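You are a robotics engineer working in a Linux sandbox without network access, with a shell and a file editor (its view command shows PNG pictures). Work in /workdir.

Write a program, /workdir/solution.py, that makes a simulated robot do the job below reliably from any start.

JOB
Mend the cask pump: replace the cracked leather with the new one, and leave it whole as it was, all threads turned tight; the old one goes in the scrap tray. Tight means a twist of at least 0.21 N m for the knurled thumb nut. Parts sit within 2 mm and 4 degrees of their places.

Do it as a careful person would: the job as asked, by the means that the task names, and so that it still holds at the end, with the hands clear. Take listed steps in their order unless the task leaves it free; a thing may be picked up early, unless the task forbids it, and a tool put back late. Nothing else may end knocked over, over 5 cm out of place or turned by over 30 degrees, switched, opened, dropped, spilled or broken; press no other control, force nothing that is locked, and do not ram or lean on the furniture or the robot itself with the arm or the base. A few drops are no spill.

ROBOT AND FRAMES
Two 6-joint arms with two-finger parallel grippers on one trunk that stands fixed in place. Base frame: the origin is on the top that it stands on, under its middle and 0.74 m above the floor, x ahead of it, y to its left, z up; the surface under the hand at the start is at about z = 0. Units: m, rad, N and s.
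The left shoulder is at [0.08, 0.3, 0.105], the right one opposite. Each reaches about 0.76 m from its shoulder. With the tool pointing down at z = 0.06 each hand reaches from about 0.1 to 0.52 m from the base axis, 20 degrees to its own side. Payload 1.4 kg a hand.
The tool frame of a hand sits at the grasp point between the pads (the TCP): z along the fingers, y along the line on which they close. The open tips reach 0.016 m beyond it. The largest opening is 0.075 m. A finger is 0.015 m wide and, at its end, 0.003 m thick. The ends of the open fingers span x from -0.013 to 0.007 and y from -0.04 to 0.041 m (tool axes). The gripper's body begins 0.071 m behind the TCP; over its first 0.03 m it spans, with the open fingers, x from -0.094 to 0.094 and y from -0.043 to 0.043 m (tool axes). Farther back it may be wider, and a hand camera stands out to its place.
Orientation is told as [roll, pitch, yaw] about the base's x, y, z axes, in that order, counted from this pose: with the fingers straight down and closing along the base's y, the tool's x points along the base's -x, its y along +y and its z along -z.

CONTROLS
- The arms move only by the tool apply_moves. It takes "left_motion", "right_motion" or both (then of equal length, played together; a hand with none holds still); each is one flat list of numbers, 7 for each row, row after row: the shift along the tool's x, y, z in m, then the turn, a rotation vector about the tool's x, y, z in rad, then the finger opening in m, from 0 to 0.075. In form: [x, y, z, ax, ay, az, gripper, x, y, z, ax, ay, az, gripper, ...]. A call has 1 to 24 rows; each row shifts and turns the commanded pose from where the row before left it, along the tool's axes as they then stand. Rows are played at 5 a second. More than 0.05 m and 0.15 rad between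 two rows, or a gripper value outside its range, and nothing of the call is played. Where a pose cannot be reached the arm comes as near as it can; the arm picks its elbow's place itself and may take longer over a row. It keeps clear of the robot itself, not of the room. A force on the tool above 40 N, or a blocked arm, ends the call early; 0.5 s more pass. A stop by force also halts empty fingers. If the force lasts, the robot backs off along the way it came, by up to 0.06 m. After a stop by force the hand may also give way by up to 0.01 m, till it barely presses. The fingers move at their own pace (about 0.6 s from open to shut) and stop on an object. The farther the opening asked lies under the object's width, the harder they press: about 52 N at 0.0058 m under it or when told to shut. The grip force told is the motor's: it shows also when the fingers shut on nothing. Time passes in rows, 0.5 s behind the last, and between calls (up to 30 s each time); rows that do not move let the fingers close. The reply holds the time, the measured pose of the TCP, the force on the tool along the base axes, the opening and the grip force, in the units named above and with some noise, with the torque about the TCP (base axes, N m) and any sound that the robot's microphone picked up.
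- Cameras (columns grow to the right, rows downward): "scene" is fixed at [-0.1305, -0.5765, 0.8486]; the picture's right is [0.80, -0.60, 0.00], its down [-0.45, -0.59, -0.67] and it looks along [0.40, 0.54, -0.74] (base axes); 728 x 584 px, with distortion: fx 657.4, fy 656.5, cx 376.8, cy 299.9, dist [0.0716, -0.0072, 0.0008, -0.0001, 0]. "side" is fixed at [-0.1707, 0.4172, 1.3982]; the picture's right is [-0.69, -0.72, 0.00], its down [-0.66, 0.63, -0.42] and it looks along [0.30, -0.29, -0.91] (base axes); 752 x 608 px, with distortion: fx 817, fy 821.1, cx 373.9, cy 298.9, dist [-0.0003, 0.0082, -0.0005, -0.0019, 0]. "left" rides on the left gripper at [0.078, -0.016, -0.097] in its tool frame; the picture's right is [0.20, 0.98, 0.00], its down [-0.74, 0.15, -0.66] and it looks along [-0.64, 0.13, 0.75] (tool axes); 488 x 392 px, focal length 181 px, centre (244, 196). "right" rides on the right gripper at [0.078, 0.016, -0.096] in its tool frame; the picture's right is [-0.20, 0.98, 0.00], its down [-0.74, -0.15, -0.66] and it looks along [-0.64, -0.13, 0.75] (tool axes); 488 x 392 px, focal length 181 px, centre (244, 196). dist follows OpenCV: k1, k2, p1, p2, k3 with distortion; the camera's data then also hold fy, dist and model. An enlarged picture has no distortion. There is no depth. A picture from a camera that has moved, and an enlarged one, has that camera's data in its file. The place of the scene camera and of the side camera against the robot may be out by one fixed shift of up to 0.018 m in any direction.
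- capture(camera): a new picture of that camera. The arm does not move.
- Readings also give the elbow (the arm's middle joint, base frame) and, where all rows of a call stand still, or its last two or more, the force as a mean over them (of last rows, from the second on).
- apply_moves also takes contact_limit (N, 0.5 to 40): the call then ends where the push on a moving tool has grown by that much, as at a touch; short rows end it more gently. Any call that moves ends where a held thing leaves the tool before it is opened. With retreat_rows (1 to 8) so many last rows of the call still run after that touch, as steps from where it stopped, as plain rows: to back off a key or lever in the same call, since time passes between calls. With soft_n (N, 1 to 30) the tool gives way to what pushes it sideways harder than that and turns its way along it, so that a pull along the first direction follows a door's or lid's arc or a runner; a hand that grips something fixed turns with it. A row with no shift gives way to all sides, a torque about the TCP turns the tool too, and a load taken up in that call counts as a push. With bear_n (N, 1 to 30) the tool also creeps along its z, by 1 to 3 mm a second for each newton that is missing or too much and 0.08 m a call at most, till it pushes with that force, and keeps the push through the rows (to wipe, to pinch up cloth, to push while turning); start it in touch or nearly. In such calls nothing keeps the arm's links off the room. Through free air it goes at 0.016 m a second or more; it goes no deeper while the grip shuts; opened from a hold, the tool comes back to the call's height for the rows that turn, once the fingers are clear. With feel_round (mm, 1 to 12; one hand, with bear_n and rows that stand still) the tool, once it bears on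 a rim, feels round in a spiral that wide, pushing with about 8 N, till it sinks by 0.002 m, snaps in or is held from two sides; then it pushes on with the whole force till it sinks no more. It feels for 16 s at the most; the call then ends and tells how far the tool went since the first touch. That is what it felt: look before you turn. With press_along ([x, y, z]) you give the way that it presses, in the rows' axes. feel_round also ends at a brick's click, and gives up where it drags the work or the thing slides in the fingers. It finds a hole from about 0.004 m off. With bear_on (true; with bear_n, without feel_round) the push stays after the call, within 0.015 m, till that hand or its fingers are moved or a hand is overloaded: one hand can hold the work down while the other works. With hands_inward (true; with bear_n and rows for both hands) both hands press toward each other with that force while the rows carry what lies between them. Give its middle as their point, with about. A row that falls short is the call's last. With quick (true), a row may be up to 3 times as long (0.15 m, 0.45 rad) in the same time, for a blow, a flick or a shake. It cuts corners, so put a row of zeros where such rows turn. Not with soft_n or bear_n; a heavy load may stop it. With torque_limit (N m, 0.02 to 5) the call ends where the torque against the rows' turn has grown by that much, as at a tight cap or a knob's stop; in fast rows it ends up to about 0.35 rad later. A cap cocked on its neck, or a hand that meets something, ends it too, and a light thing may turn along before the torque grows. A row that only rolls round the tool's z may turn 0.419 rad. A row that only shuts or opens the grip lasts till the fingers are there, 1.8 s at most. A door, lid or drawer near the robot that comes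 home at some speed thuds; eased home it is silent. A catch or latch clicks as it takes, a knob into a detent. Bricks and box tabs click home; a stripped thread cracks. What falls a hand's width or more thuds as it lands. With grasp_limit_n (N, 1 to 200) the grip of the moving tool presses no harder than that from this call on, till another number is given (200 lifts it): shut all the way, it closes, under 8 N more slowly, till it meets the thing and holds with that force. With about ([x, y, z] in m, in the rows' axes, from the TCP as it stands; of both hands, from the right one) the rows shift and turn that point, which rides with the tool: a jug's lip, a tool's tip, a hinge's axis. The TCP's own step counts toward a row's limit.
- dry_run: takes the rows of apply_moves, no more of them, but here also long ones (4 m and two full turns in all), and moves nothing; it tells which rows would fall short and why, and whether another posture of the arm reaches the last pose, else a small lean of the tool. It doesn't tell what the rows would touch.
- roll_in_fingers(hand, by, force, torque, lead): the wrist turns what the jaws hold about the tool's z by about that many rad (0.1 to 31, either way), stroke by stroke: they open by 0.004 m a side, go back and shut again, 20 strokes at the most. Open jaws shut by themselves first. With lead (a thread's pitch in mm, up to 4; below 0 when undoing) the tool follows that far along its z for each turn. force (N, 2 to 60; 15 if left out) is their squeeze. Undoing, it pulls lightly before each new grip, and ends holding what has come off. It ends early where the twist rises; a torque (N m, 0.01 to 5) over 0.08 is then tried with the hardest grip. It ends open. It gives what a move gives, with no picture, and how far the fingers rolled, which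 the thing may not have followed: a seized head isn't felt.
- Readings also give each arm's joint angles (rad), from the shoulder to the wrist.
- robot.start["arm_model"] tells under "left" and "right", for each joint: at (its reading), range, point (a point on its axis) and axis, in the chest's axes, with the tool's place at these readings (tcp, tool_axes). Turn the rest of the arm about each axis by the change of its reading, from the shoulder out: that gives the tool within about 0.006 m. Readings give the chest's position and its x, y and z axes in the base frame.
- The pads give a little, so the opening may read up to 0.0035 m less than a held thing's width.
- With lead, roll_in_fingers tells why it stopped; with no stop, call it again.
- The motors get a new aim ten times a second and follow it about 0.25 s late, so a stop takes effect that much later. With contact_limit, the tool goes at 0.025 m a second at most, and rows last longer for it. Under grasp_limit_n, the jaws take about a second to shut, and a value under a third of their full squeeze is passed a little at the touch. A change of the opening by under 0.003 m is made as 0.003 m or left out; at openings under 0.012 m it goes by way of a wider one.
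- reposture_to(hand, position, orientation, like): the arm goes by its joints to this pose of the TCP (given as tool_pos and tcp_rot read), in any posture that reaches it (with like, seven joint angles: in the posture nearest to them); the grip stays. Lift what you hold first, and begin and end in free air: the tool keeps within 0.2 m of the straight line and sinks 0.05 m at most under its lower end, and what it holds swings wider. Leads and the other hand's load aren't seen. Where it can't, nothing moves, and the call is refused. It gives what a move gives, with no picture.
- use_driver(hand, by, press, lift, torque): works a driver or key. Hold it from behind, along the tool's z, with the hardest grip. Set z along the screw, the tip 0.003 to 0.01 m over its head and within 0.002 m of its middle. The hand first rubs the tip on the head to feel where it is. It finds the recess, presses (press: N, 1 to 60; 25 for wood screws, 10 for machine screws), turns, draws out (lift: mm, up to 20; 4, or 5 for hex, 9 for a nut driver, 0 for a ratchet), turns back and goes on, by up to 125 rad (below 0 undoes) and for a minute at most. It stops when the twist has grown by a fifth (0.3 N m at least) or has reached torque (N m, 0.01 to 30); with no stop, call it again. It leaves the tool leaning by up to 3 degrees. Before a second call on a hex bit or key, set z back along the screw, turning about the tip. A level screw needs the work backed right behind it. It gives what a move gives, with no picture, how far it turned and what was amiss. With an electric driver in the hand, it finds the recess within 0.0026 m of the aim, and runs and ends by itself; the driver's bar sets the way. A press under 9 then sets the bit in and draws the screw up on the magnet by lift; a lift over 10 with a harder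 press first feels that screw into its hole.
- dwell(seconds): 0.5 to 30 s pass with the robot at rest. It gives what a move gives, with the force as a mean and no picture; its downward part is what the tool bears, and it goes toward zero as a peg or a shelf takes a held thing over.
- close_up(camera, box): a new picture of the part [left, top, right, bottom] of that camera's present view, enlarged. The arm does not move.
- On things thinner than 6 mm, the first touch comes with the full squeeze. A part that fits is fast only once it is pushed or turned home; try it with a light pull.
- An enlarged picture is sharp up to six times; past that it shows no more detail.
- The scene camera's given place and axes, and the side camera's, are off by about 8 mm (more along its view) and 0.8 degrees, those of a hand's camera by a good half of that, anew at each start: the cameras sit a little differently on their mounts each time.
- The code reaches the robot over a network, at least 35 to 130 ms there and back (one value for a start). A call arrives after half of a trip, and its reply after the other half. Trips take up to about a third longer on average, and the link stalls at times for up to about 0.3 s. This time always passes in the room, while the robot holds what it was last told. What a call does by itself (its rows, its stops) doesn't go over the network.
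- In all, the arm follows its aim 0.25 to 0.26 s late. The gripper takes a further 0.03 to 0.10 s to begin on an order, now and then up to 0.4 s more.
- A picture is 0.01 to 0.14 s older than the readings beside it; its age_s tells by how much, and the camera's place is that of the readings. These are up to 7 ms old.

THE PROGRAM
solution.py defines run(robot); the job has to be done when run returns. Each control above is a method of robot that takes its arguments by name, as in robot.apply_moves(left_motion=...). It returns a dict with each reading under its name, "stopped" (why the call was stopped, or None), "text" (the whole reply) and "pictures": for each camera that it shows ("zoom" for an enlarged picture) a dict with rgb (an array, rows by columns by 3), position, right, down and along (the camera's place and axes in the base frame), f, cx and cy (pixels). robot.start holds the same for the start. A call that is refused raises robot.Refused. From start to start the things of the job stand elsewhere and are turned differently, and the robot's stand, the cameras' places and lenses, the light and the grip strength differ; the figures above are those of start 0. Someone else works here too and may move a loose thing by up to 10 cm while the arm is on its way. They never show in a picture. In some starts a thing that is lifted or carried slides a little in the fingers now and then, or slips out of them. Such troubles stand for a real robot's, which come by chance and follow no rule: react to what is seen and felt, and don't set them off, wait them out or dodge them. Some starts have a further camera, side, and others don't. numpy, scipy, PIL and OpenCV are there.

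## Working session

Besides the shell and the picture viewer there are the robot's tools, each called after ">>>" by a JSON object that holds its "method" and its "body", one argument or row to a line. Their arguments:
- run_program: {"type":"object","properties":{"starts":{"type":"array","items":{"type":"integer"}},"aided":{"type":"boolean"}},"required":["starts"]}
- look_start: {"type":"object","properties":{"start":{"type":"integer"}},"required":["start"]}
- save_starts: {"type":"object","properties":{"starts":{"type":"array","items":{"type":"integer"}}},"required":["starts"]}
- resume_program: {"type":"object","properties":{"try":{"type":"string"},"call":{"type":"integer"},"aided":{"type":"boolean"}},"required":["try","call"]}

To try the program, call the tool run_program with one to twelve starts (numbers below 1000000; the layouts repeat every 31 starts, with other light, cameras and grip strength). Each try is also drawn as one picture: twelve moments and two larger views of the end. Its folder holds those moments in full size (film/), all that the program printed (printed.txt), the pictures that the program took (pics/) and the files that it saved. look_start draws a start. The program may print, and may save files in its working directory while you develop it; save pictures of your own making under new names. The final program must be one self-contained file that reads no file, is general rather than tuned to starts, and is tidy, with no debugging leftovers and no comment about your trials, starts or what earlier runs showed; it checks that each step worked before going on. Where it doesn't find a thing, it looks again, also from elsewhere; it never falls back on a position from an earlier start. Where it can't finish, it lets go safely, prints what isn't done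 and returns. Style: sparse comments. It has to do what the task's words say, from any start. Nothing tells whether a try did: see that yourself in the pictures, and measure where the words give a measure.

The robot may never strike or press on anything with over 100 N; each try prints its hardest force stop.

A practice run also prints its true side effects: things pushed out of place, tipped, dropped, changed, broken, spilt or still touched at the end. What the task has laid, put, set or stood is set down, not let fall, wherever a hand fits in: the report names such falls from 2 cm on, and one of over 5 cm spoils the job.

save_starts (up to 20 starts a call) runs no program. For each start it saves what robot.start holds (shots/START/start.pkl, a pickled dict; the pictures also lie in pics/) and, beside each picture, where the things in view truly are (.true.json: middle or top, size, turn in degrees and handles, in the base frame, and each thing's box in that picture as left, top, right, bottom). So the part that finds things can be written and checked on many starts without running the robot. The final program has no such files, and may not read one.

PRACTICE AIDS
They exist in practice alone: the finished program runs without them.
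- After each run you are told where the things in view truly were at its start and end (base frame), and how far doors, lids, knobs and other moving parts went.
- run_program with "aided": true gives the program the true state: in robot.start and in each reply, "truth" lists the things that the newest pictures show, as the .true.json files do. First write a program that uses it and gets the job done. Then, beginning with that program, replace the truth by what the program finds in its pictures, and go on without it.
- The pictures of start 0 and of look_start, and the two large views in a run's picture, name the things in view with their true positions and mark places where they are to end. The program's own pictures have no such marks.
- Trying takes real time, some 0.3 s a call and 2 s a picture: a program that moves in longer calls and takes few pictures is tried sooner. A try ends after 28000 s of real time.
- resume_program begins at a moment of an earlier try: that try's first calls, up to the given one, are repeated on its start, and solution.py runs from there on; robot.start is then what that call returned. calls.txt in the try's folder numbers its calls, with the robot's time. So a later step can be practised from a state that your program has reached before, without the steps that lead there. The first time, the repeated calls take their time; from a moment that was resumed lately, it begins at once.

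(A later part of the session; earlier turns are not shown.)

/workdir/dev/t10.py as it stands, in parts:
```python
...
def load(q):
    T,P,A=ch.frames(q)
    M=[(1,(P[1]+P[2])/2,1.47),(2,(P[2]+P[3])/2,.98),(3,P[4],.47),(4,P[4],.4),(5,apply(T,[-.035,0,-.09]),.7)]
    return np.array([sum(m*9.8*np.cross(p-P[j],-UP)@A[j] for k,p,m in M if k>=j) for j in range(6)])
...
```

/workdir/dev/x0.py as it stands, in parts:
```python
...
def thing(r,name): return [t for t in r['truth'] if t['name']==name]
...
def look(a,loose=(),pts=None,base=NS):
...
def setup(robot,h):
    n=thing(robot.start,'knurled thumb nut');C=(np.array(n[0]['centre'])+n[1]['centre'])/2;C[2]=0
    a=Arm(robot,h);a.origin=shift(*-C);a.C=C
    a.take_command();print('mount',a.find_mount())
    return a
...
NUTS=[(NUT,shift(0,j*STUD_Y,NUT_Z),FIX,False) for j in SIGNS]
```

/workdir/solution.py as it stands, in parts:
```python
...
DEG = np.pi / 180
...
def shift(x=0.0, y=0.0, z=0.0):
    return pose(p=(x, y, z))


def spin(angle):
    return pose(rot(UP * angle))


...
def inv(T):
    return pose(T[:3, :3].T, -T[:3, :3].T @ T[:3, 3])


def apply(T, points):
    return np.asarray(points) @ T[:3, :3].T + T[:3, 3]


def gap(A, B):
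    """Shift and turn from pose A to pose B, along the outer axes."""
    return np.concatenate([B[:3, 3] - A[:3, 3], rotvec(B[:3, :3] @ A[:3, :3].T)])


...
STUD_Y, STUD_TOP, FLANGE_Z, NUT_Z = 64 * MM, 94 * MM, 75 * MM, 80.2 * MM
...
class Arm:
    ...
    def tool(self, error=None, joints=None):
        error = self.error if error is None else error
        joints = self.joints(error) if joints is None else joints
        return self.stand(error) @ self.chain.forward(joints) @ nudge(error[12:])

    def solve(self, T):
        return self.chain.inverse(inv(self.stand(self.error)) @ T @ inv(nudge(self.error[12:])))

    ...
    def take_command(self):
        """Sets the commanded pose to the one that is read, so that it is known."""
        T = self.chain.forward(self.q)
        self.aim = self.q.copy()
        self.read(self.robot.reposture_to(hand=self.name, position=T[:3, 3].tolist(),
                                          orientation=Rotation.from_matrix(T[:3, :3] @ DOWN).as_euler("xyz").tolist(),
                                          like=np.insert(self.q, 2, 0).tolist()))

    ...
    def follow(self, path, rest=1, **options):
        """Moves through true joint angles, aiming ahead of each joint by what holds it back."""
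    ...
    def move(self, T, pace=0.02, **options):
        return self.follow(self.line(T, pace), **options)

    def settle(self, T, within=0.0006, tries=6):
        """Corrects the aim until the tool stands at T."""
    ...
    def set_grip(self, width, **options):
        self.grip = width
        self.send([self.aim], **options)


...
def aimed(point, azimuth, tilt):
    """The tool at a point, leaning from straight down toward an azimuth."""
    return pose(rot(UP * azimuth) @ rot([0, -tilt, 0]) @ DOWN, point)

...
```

>>> {"method": "run_program", "body": {
  "starts": [15],
  "aided": true
}}

```text
start 15: the program ran to its end; ended at 174 s after 245 calls; force stops 0; side effects: cp nut2 is still touched; picture: runs/015_start15/film.png
truly, at the start (base frame, m): new leather middle [0.215, 0.193, 0.01], turned -82.0 degrees; pump barrel middle [0.289, 0.05, 0.151], turned -90.0 degrees; knurled thumb nut middle [0.307, 0.114, 0.089], turned -90.0 degrees; knurled thumb nut middle [0.307, -0.014, 0.089], turned -90.0 degrees; scrap top [0.267, -0.22, 0.004], turned -90.0 degrees; leaflet middle [0.522, 0.403, 0.133], turned -94.0 degrees; scrap tray middle [0.267, -0.22, 0.011], turned -90.0 degrees
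truly, at the end (base frame, m): new leather middle [0.215, 0.193, 0.01], turned -82.0 degrees; pump barrel middle [0.289, 0.05, 0.151], turned -90.0 degrees; knurled thumb nut middle [0.307, 0.114, 0.089], turned -90.0 degrees; knurled thumb nut middle [0.307, -0.014, 0.088], turned -146.0 degrees; scrap top [0.267, -0.22, 0.004], turned -90.0 degrees; leaflet middle [0.522, 0.403, 0.133], turned -94.0 degrees; scrap tray middle [0.267, -0.22, 0.011], turned -90.0 degrees
[0.8 0.9 1.7] [  6.4 -17.1  21.1 -29.3  10.   19.5] 0.0268 []
-26 -25.7 -115.0 [5.2 8.5 7.7 4.9] [1.8 0.1 0.7] [  9.3 -13.9  15.4 -21.8  14.5  20.9] 0.0268 []
-28 -27.6 -117.0 [13.2 10.9  8.8 10.7] [1.6 0.8 1.2] [ 10.1 -14.5  16.2 -22.5  16.   22.6] 0.0268 []
-30 -29.4 -119.0 [ 9.8 10.6  5.5  7.3] [0.9 0.7 0.9] [ 10.3 -16.   19.7 -27.6  17.   26.3] 0.0268 []
-32 -31.8 -121.0 [12.8  7.2  6.6  9.3] [1.  0.7 0.4] [  7.2 -13.5  14.7 -20.9   9.6  19.3] 0.0268 []
-34 -33.7 -123.0 [15.9 10.   3.9  8.5] [1.3 0.5 1.7] [  8.8 -14.5  15.9 -22.3  12.9  21.1] 0.0268 []
-36 -35.9 -125.0 [14.6 12.7  5.2 10.6] [ 1.1 -0.2  1.3] [  7.7 -13.3  14.1 -19.8   9.5  19.8] 0.0268 []
-38 -37.8 -127.0 [18.6 13.6 11.7 13.8] [3.7 3.  0.5] [  8.3 -14.7  16.5  18.6  12.3  20.1] 0.0268 []
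-40 -39.7 -129.0 [16.7 13.9 13.3 14.6] [ 3.3  3.  -0.2] [  8.3 -14.5  15.3  20.6  12.5  20.7] 0.0268 []
-42 -41.4 -130.0 [16.8 20.8 16.8 13.4] [3.7 4.6 0.6] [ 12.1 -15.3   2.2  18.5  19.9  27.4] 0.0268 []
-44 -43.5 -132.0 [20.9 17.7 16.9 14.5] [3.3 3.  0.6] [ 11.2 -13.7   8.6  22.6  18.2  25.4] 0.0268 []
-46 -45.8 -135.0 [22.1 16.1 14.7 11.6] [ 2.4  1.5 -0.4] [  9.3  -2.7 -28.5  26.   10.7  22.5] 0.0268 []
-48 -47.6 -136.0 [26.5 17.  12.6 13.9] [ 3.   1.2 -0.2] [ 10.5  -2.5 -26.3  23.1  14.2  27. ] 0.0268 []
-50 -50.0 -139.0 [18.8 17.1 14.8  9. ] [ 1.7 -0.9 -0.1] [  7.2   6.1 -25.5  22.    5.9  19.9] 0.0268 []
-52 -51.5 -140.0 [22.9 18.2 18.9 18.1] [3.8 1.3 0.3] [ 10.6  -7.2 -27.3  24.8  14.4  27.8] 0.0268 []
-54 -53.8 -143.0 [25.5 16.6 12.5 16.1] [ 0.9 -2.2 -0.8] [  8.1  15.3 -30.7  28.2   7.9  23.2] 0.0268 []
-56 -55.8 -144.0 [24.4 18.5 16.6 12.8] [ 0.7 -1.5  0.5] [  9.9  12.2 -24.1  18.7  11.3  23.3] 0.0268 []
-58 -57.7 -146.0 [27.5 16.6 15.3 16.8] [ 1.1 -1.2  0.9] [ 11.3  10.2 -20.6  14.8  14.9  24.4] 0.0268 []
.06]
left_torque: [0.02, -0.02, 0.0]
left_grip_width: 0.075
left_finger_force: 0.1
left_joint angles: [0.012, 0.428, 0.0, 1.361, 1.353, 1.557, 0.017]
left_elbow: [0.1888, 0.2978, 0.3448]
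right_tool_pos: [0.2918, -0.0035, 0.1153]
right_tcp_rot: [0.036, -0.97, 0.592]
right_wrist_force: [1.1, -1.2, 0.9]
right_mean force: [0.99, -1.67, 0.11]
right_torque: [-0.02, -0.07, 0.16]
right_grip_width: 0.0268
right_finger_force: 55.3
right_joint angles: [1.016, -0.195, 0.0, 2.307, 0.093, 1.881, 0.246]
right_elbow: [0.0428, -0.3271, 0.3639]
right joints allow a turn about the tool's z of: [1.745, -2.443]
chest position: [0.0001, -0.0, 0.1051]
chest axes: [[1.0, 0.0, 0.0], [0.0, 1.0, 0.0], [0.0, 0.0, 1.0]]
```

```bash
cd /workdir && head -36 runs/015_start15/printed.txt
```

```text
mount True
2 1.9 -88.0 [-9.3 -5.6 -5.5 -7.4] [-2.5  0.3  0.7] [ -9.8  19.2 -24.7  14.1 -15.6 -15.9] 0.0268 []
4 4.0 -86.0 [-9.6 -8.3 -6.7 -6.4] [-2.4 -0.3  0.2] [ -8.5  20.1 -27.   17.1 -12.3 -15.1] 0.0268 []
6 5.6 -85.0 [-6.3 -6.2 -7.1 -7.5] [-2.7 -0.2 -0.3] [-10.1  23.6 -31.3  24.8 -17.7 -24.9] 0.0268 []
8 7.8 -82.0 [-6.4 -9.5 -9.3 -5.5] [-2.6 -0.2  0.3] [ -9.   21.4 -27.5  18.8 -14.5 -19.5] 0.0268 []
10 9.9 -80.0 [-5.5 -4.9 -7.5 -4.2] [-2.2 -0.1  0. ] [ -8.9  22.  -28.1  19.  -11.7 -18. ] 0.0268 []
12 12.0 -78.0 [-6.  -7.5 -7.9 -9.8] [-3.4  0.3 -0.2] [ -8.7  21.7 -27.5  17.2 -10.9 -16. ] 0.0268 []
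14 13.9 -76.0 [-7.  -7.9 -8.3 -9.6] [-3.   0.5  0.3] [ -7.8  23.2 -28.6  18.7 -11.7 -18.7] 0.0268 []
16 16.0 -74.0 [ -5.7  -4.6  -7.7 -10.7] [-3.2 -0.2  0.5] [ -9.2  21.7 -25.5  14.1 -13.8 -15.1] 0.0268 []
14 14.2 -76.0 [4.7 4.9 7.1 4.8] [ 1.5 -0.4  0.5] [  8.3 -19.5  17.7 -24.8  17.5  15.8] 0.0268 []
12 12.0 -78.0 [7.9 7.4 7.3 8.3] [ 2.5 -0.4  1. ] [  8.3 -17.5  14.9 -20.8  17.1  11.7] 0.0268 []
10 10.2 -80.0 [8.7 9.3 6.7 5.6] [ 1.4 -1.1  1.5] [  8.8 -20.1  18.6 -25.7  19.3  16.9] 0.0268 []
8 8.2 -82.0 [7.4 4.2 8.7 4.3] [ 2.5 -0.6  0.9] [  8.6 -19.2  17.7 -24.7  19.1  16.4] 0.0268 []
6 6.2 -84.0 [7.7 8.2 7.1 8. ] [ 2.  -0.7  1.8] [  7.3 -18.7  18.1 -25.1  16.3  14.5] 0.0268 []
4 4.4 -86.0 [8.8 6.2 5.8 7. ] [1.8 0.  0.7] [  7.7 -20.6  22.  -31.2  17.5  21.4] 0.0268 []
2 2.2 -88.0 [10.4  9.5 11.3  5.8] [1.4 0.7 0.5] [  9.5 -17.1  15.1 -20.3  19.6  15.5] 0.0268 []
0 0.3 -90.0 [7.8 7.2 6.8 8.1] [ 2.1 -1.1 -0.1] [  9.3 -18.4  17.8 -24.4  19.6  18.4] 0.0268 []
-2 -1.9 -92.0 [ 6.4 11.3  9.1  7.1] [ 1.9 -0.5  1.6] [  8.  -15.4  14.5 -21.3  15.5  13.6] 0.0268 []
-4 -3.8 -93.0 [ 8.1  8.1 10.  12. ] [1.7 0.3 1. ] [  7.5 -16.7  17.4 -26.2  14.9  17.6] 0.0268 []
-6 -5.8 -95.0 [6.1 3.8 8.  7.6] [1.1 0.2 1.5] [  9.2 -14.8  14.1 -20.1  17.7  15.8] 0.0268 []
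-8 -7.4 -97.0 [9.7 4.7 5.4 6.4] [ 0.6 -0.3  1.4] [ 11.  -17.8  18.5 -26.9  23.3  25. ] 0.0268 []
-10 -9.6 -99.0 [11.   5.7  5.7  4.7] [1.2 0.1 0.5] [  8.2 -16.5  18.4 -26.3  16.1  21.6] 0.0268 []
-12 -12.0 -101.0 [5.6 7.7 6.7 7.1] [ 1.8 -0.8  1.1] [  7.  -12.1  11.6 -16.3  10.7  12.7] 0.0268 []
-14 -14.0 -103.0 [12.   8.9  8.1  5.3] [2.6 0.7 0.9] [  5.3 -14.5  16.8 -23.7   7.9  13.3] 0.0268 []
-16 -15.8 -105.0 [11.5  7.6  4.6 10.2] [2.2 0.4 1.4] [  7.  -16.3  19.6 -27.8  11.9  18.9] 0.0268 []
-18 -17.9 -107.0 [7.1 6.6 7.  4.8] [1.7 0.9 1.3] [  6.  -16.1  18.5 -25.8   8.8  16.6] 0.0268 []
-20 -19.7 -109.0 [10.8  4.8  8.7 12. ] [2.  0.8 1.2] [  7.9 -16.6  18.7 -25.8  13.3  19.3] 0.0268 []
-22 -21.5 -111.0 [13.   8.5  6.7  6.9] [1.8 0.  1.7] [  8.5 -17.2  20.5 -28.4  16.   23. ] 0.0268 []
-24 -23.8 -113.0 [ 7.6 11.1  5.7  4.3] [0.8 0.9 1.7] [  6.4 -17.1  21.1 -29.3  10.   19.5] 0.0268 []
-26 -25.7 -115.0 [5.2 8.5 7.7 4.9] [1.8 0.1 0.7] [  9.3 -13.9  15.4 -21.8  14.5  20.9] 0.0268 []
-28 -27.6 -117.0 [13.2 10.9  8.8 10.7] [1.6 0.8 1.2] [ 10.1 -14.5  16.2 -22.5  16.   22.6] 0.0268 []
-30 -29.4 -119.0 [ 9.8 10.6  5.5  7.3] [0.9 0.7 0.9] [ 10.3 -16.   19.7 -27.6  17.   26.3] 0.0268 []
-32 -31.8 -121.0 [12.8  7.2  6.6  9.3] [1.  0.7 0.4] [  7.2 -13.5  14.7 -20.9   9.6  19.3] 0.0268 []
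-34 -33.7 -123.0 [15.9 10.   3.9  8.5] [1.3 0.5 1.7] [  8.8 -14.5  15.9 -22.3  12.9  21.1] 0.0268 []
-36 -35.9 -125.0 [14.6 12.7  5.2 10.6] [ 1.1 -0.2  1.3] [  7.7 -13.3  14.1 -19.8   9.5  19.8] 0.0268 []
-38 -37.8 -127.0 [18.6 13.6 11.7 13.8] [3.7 3.  0.5] [  8.3 -14.7  16.5  18.6  12.3  20.1] 0.0268 []
```

```bash
cd /workdir && cat > dev/x4.py <<'E'
def at_nut(N,az,ti=52*DEG): return aimed(apply(N,[0,0,.008]),az,ti)@shift(-.0057,0,-.0125)
def run(robot):
    a=setup(robot,'right')
    for p,az,ti in (([0,-.2,.14],40,25),([-.03,-.13,.13],50,45),([0,-.12,.11],90,48),([-.04,-.11,.11],45,48)):
        a.move(aimed(p,az*DEG,ti*DEG));f=look(a,NUTS)
    N=shift(0,-STUD_Y,NUT_Z);A0=110*DEG
    a.set_grip(.04)
    a.move(at_nut(N,A0)@shift(0,0,-.03));look(a,NUTS)
    def tw():
        r=a.tool()[:3,3]-N[:3,3];return (a.torque+np.cross(r,a.force))[2]
    def yaw(): return [x['yaw'] for x in thing(robot.capture(camera='right'),'knurled thumb nut')][-1]
    lim=.1
    for k in range(4):
        a.move(at_nut(N,A0),.005);look(a,NUTS);a.settle(at_nut(N,A0))
        a.set_grip(0.0);G=inv(a.tool())@N
        if abs(a.C[0]-.307)<.01:
          for t in range(-8,-81,-8):
            a.follow([a.solve(N@spin(u*DEG)@inv(G)) for u in(t+6,t+4,t+2,t)],rest=0)
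            print(t,yaw(),round(tw(),2),a.force,[l for l in a.reply['text'].split('\n') if not l.startswith(('left','right','chest','t:'))])
        else:
          for i in range(6):
            t=gap(N,a.tool()@G)[5]/DEG
            ok=a.follow([a.solve(N@spin(u*DEG)@inv(G)) for u in np.arange(t-4,-84,-4)],rest=0,torque_limit=lim)
            print(lim,ok,round(t),yaw(),round(tw(),2),a.force,a.reply['t'])
            if ok: break
            lim+=.05;a.take_command()
        a.set_grip(.04)
        a.follow([a.solve(shift(0,0,.003)@at_nut(N,az)) for az in np.linspace(A0-80*DEG,A0,13)])
E
cat src/[a-e]_*.py dev/x0.py dev/x4.py > solution.py
```

```text
(no output)
```

>>> {"method": "run_program", "body": {
  "starts": [15,0],
  "aided": true
}}

```text
start 15: the program ran to its end; ended at 121 s after 133 calls; force stops 0; side effects: none; picture: runs/016_start15/film.png
truly, at the start (base frame, m): new leather middle [0.215, 0.193, 0.01], turned -82.0 degrees; pump barrel middle [0.289, 0.05, 0.151], turned -90.0 degrees; knurled thumb nut middle [0.307, 0.114, 0.089], turned -90.0 degrees; knurled thumb nut middle [0.307, -0.014, 0.089], turned -90.0 degrees; scrap top [0.267, -0.22, 0.004], turned -90.0 degrees; leaflet middle [0.522, 0.403, 0.133], turned -94.0 degrees; scrap tray middle [0.267, -0.22, 0.011], turned -90.0 degrees
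truly, at the end (base frame, m): new leather middle [0.215, 0.193, 0.01], turned -82.0 degrees; pump barrel middle [0.289, 0.05, 0.151], turned -90.0 degrees; knurled thumb nut middle [0.307, 0.114, 0.089], turned -90.0 degrees; knurled thumb nut middle [0.307, -0.014, 0.088], turned 116.0 degrees; scrap top [0.267, -0.22, 0.004], turned -90.0 degrees; leaflet middle [0.522, 0.403, 0.133], turned -94.0 degrees; scrap tray middle [0.267, -0.22, 0.011], turned -90.0 degrees
mount True
-8 -98.0 0.05 [ 2.4 -0.3  0.7] []
-16 -107.0 0.08 [ 2.3 -0.6  1.2] []
-24 -115.0 0.07 [ 1.4 -0.3  0.7] []
-32 -123.0 0.18 [ 1.9 -0.4  0.1] []
-40 -131.0 0.14 [2.7 0.5 0.5] []
-48 -139.0 0.17 [ 2.  -0.1  1.3] []
-56 -147.0 0.27 [ 2.3 -0.5  1.2] []
-64 -155.0 0.29 [ 1.3 -3.1 -1.2] []
-72 -163.0 0.36 [ 1.6 -2.4 -1. ] []
-80 -171.0 0.42 [ 1.2 -4.1 -1.1] []
-8 -179.0 0.37 [ 3.5 -0.9  0.3] []
-16 173.0 0.39 [ 3.2 -0.8  1.4] []
-24 166.0 0.53 [ 3.  -0.4  1.9] []
-32 159.0 0.65 [ 4.1 -1.3  0.8] []
-40 152.0 0.56 [ 3.3 -0.7  1.2] []
-48 148.0 0.6 [ 3.8 -0.1  0.8] []
-56 148.0 0.41 [ 3.1  0.4 -0.1] []
-64 147.0 0.19 [ 0.5 -2.4  0.8] []
-72 147.0 0.12 [-0.4 -2.   0.6] []
-80 146.0 0.79 [ 2.6 -4.   0.2] []
-8 143.0 0.65 [ 3.5 -0.2  1.9] []
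-16 142.0 0.44 [3.4 1.  0.6] []
-24 142.0 0.22 [ 2.2  0.2 -0.5] []
-32 142.0 -0.08 [1.2 0.7 0.4] []
-40 140.0 0.8 [ 4.5 -1.5  1.9] []
-48 133.0 0.98 [ 5.9 -0.4  0.5] []
-56 128.0 1.05 [ 6.1 -0.2  0.8] []
-64 126.0 0.83 [ 2.5 -2.7  0.9] []
-72 126.0 0.62 [ 2.4 -1.7 -0.1] []
-80 126.0 0.36 [ 1.6 -1.9  0.5] []
-8 126.0 0.65 [ 3.  -0.4  0.5] []
-16 121.0 0.98 [ 5.7 -0.6  1.4] []
-24 119.0 0.84 [4.2 0.3 0.4] []
-32 119.0 0.72 [3.7 1.9 0. ] []
-40 118.0 0.43 [3.7 1.5 0.1] []
-48 118.0 0.21 [ 2.8  1.4 -0.2] []
-56 118.0 -0.01 [1.5 1.4 0. ] []
-64 118.0 0.9 [ 2.8 -2.6 -0.7] []
-72 117.0 0.86 [ 2.6 -4.3  1. ] []
-80 116.0 0.62 [ 2.1 -2.8 -0.6] []

start 0: the program ran to its end; ended at 64 s after 65 calls; force stops 0; side effects: cp nut2 is still touched; picture: runs/016_start0/film.png
truly, at the start (base frame, m): new leather middle [0.154, 0.122, 0.01], turned -126.0 degrees; pump barrel middle [0.239, -0.05, 0.151], turned -90.0 degrees; knurled thumb nut middle [0.257, 0.014, 0.089], turned -90.0 degrees; knurled thumb nut middle [0.257, -0.114, 0.089], turned -90.0 degrees; scrap top [0.217, -0.32, 0.004], turned -90.0 degrees; leaflet middle [0.516, 0.344, 0.133], turned -82.0 degrees; scrap tray middle [0.217, -0.32, 0.011], turned -90.0 degrees
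truly, at the end (base frame, m): new leather middle [0.154, 0.122, 0.01], turned -126.0 degrees; pump barrel middle [0.239, -0.05, 0.151], turned -90.0 degrees; knurled thumb nut middle [0.257, 0.014, 0.089], turned -90.0 degrees; knurled thumb nut middle [0.257, -0.114, 0.089], turned -77.0 degrees; scrap top [0.217, -0.32, 0.004], turned -90.0 degrees; leaflet middle [0.516, 0.344, 0.133], turned -82.0 degrees; scrap tray middle [0.217, -0.32, 0.011], turned -90.0 degrees
mount True
0.1 True 0 -90.0 -0.05 [-1.6 -0.3 -0.4] 23.8
0.1 True 0 -91.0 -0.02 [-1.1 -0.6 -0.1] 36.4
0.1 True 0 -85.0 -0.02 [-2.2 -0.5 -0.8] 48.6
0.1 True 0 -81.0 0.01 [-0.5 -0.7 -1.6] 61.1
```

View /workdir/runs/016_start0/film.png

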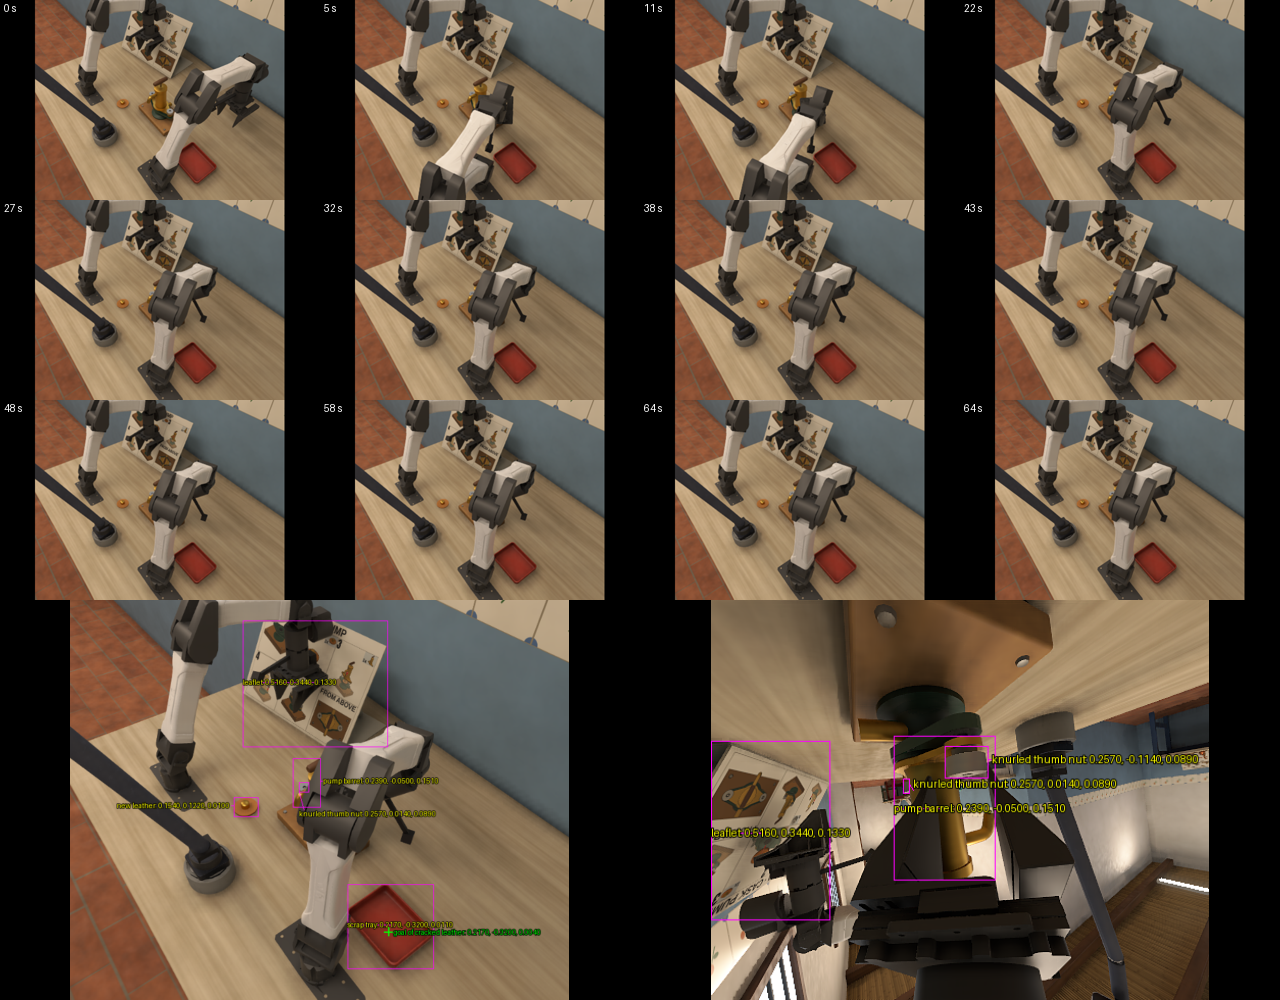

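```bash
cd /workdir && cut -c1-200 runs/016_start0/calls.txt | head -30
```

```text
1 0.8 s reposture_to
2 1.0 s close_up
3 3.5 s apply_moves
4 3.6 s capture
5 5.5 s apply_moves
6 5.6 s capture
7 7.8 s apply_moves
8 7.9 s capture
9 9.9 s apply_moves
10 10.0 s capture
11 11.2 s apply_moves
12 13.9 s apply_moves
13 14.0 s capture
14 15.0 s apply_moves
15 15.2 s capture
16 16.4 s apply_moves
17 17.4 s apply_moves
18 18.5 s apply_moves
19 19.5 s apply_moves
20 20.6 s apply_moves
21 21.6 s apply_moves
22 22.8 s apply_moves
23 23.8 s apply_moves
24 23.9 s capture
25 25.3 s apply_moves
26 27.1 s apply_moves
27 27.9 s apply_moves
28 28.1 s capture
29 29.3 s apply_moves
30 30.3 s apply_moves
```

```bash
cd /workdir && python - <<'E'
import cv2,json,numpy as np
ims=[]
for s,cam in((0,'scene'),(3,'side'),(10,'scene'),(13,'side')):
    im=cv2.imread(f'shots/{s}/pics/000_{cam}.png');ims.append(cv2.resize(im,(750,600)))
cv2.imwrite('dev/m.png',np.vstack([np.hstack(ims[:2]),np.hstack(ims[2:])]))
for s in range(31):
    T={t['name']:t for c in('scene','side') for t in json.load(open(f'shots/{s}/pics/000_{c}.true.json'))['things']}
    p=np.array(T['pump barrel']['centre'][:2])+[.018,0]
    print(s,p.round(3),(np.array(T['new leather']['centre'][:2])-p).round(2),(np.array(T['leaflet']['centre'][:2])-p).round(2),T['leaflet']['yaw'],end=' | ' if s%2==0 else '\n')
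E
```

```text
0 [ 0.257 -0.05 ] [-0.1   0.17] [0.26 0.39] -82.0 | 1 [0.357 0.15 ] [-0.14  0.04] [0.2  0.18] -79.0
2 [0.357 0.1  ] [-0.01  0.21] [0.24 0.22] -106.0 | 3 [0.257 0.15 ] [0.02 0.23] [0.25 0.38] -85.0
4 [0.307 0.05 ] [-0.01  0.13] [0.28 0.23] -88.0 | 5 [0.357 0.1  ] [-0.09 -0.03] [0.17 0.32] -79.0
6 [0.307 0.1  ] [-0.08  0.31] [0.19 0.4 ] -90.0 | 7 [0.357 0.1  ] [-0.19  0.06] [0.2  0.36] -83.0
8 [0.307 0.   ] [-0.08  0.17] [0.25 0.2 ] -104.0 | 9 [0.357 0.1  ] [-0.13 -0.  ] [0.25 0.3 ] -79.0
10 [0.307 0.05 ] [-0.03  0.17] [0.17 0.34] -105.0 | 11 [0.357 0.1  ] [-0.16  0.12] [0.28 0.23] -93.0
12 [0.257 0.15 ] [-0.03  0.24] [0.2 0.4] -109.0 | 13 [0.307 0.05 ] [0.04 0.15] [0.2  0.32] -87.0
14 [0.357 0.15 ] [-0.02  0.19] [0.18 0.37] -91.0 | 15 [0.307 0.05 ] [-0.09  0.14] [0.22 0.35] -94.0
16 [0.357 0.15 ] [-0.17  0.24] [0.23 0.36] -96.0 | 17 [0.357 0.1  ] [-0.11 -0.04] [0.18 0.34] -78.0
18 [0.357 0.1  ] [-0.16  0.05] [0.3  0.35] -84.0 | 19 [ 0.307 -0.05 ] [-0.1  -0.03] [0.21 0.19] -90.0
20 [0.307 0.   ] [-0.16  0.14] [0.28 0.32] -93.0 | 21 [0.357 0.1  ] [-0.12  0.11] [0.27 0.19] -87.0
22 [ 0.307 -0.05 ] [-0.13  0.28] [0.26 0.2 ] -103.0 | 23 [ 0.307 -0.05 ] [-0.16  0.11] [0.21 0.27] -71.0
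24 [0.307 0.05 ] [-0.13  0.18] [0.25 0.18] -102.0 | 25 [0.207 0.1  ] [ 0.12 -0.04] [0.19 0.37] -104.0
26 [0.257 0.05 ] [-0.11  0.1 ] [0.18 0.38] -92.0 | 27 [0.307 0.05 ] [-0.13  0.13] [0.24 0.21] -110.0
28 [0.357 0.15 ] [-0.08  0.18] [0.25 0.27] -98.0 | 29 [ 0.257 -0.05 ] [-0.04  0.21] [0.23 0.38] -84.0
30 [0.307 0.05 ] [-0.07  0.14] [0.28 0.35] -96.0 | 
```

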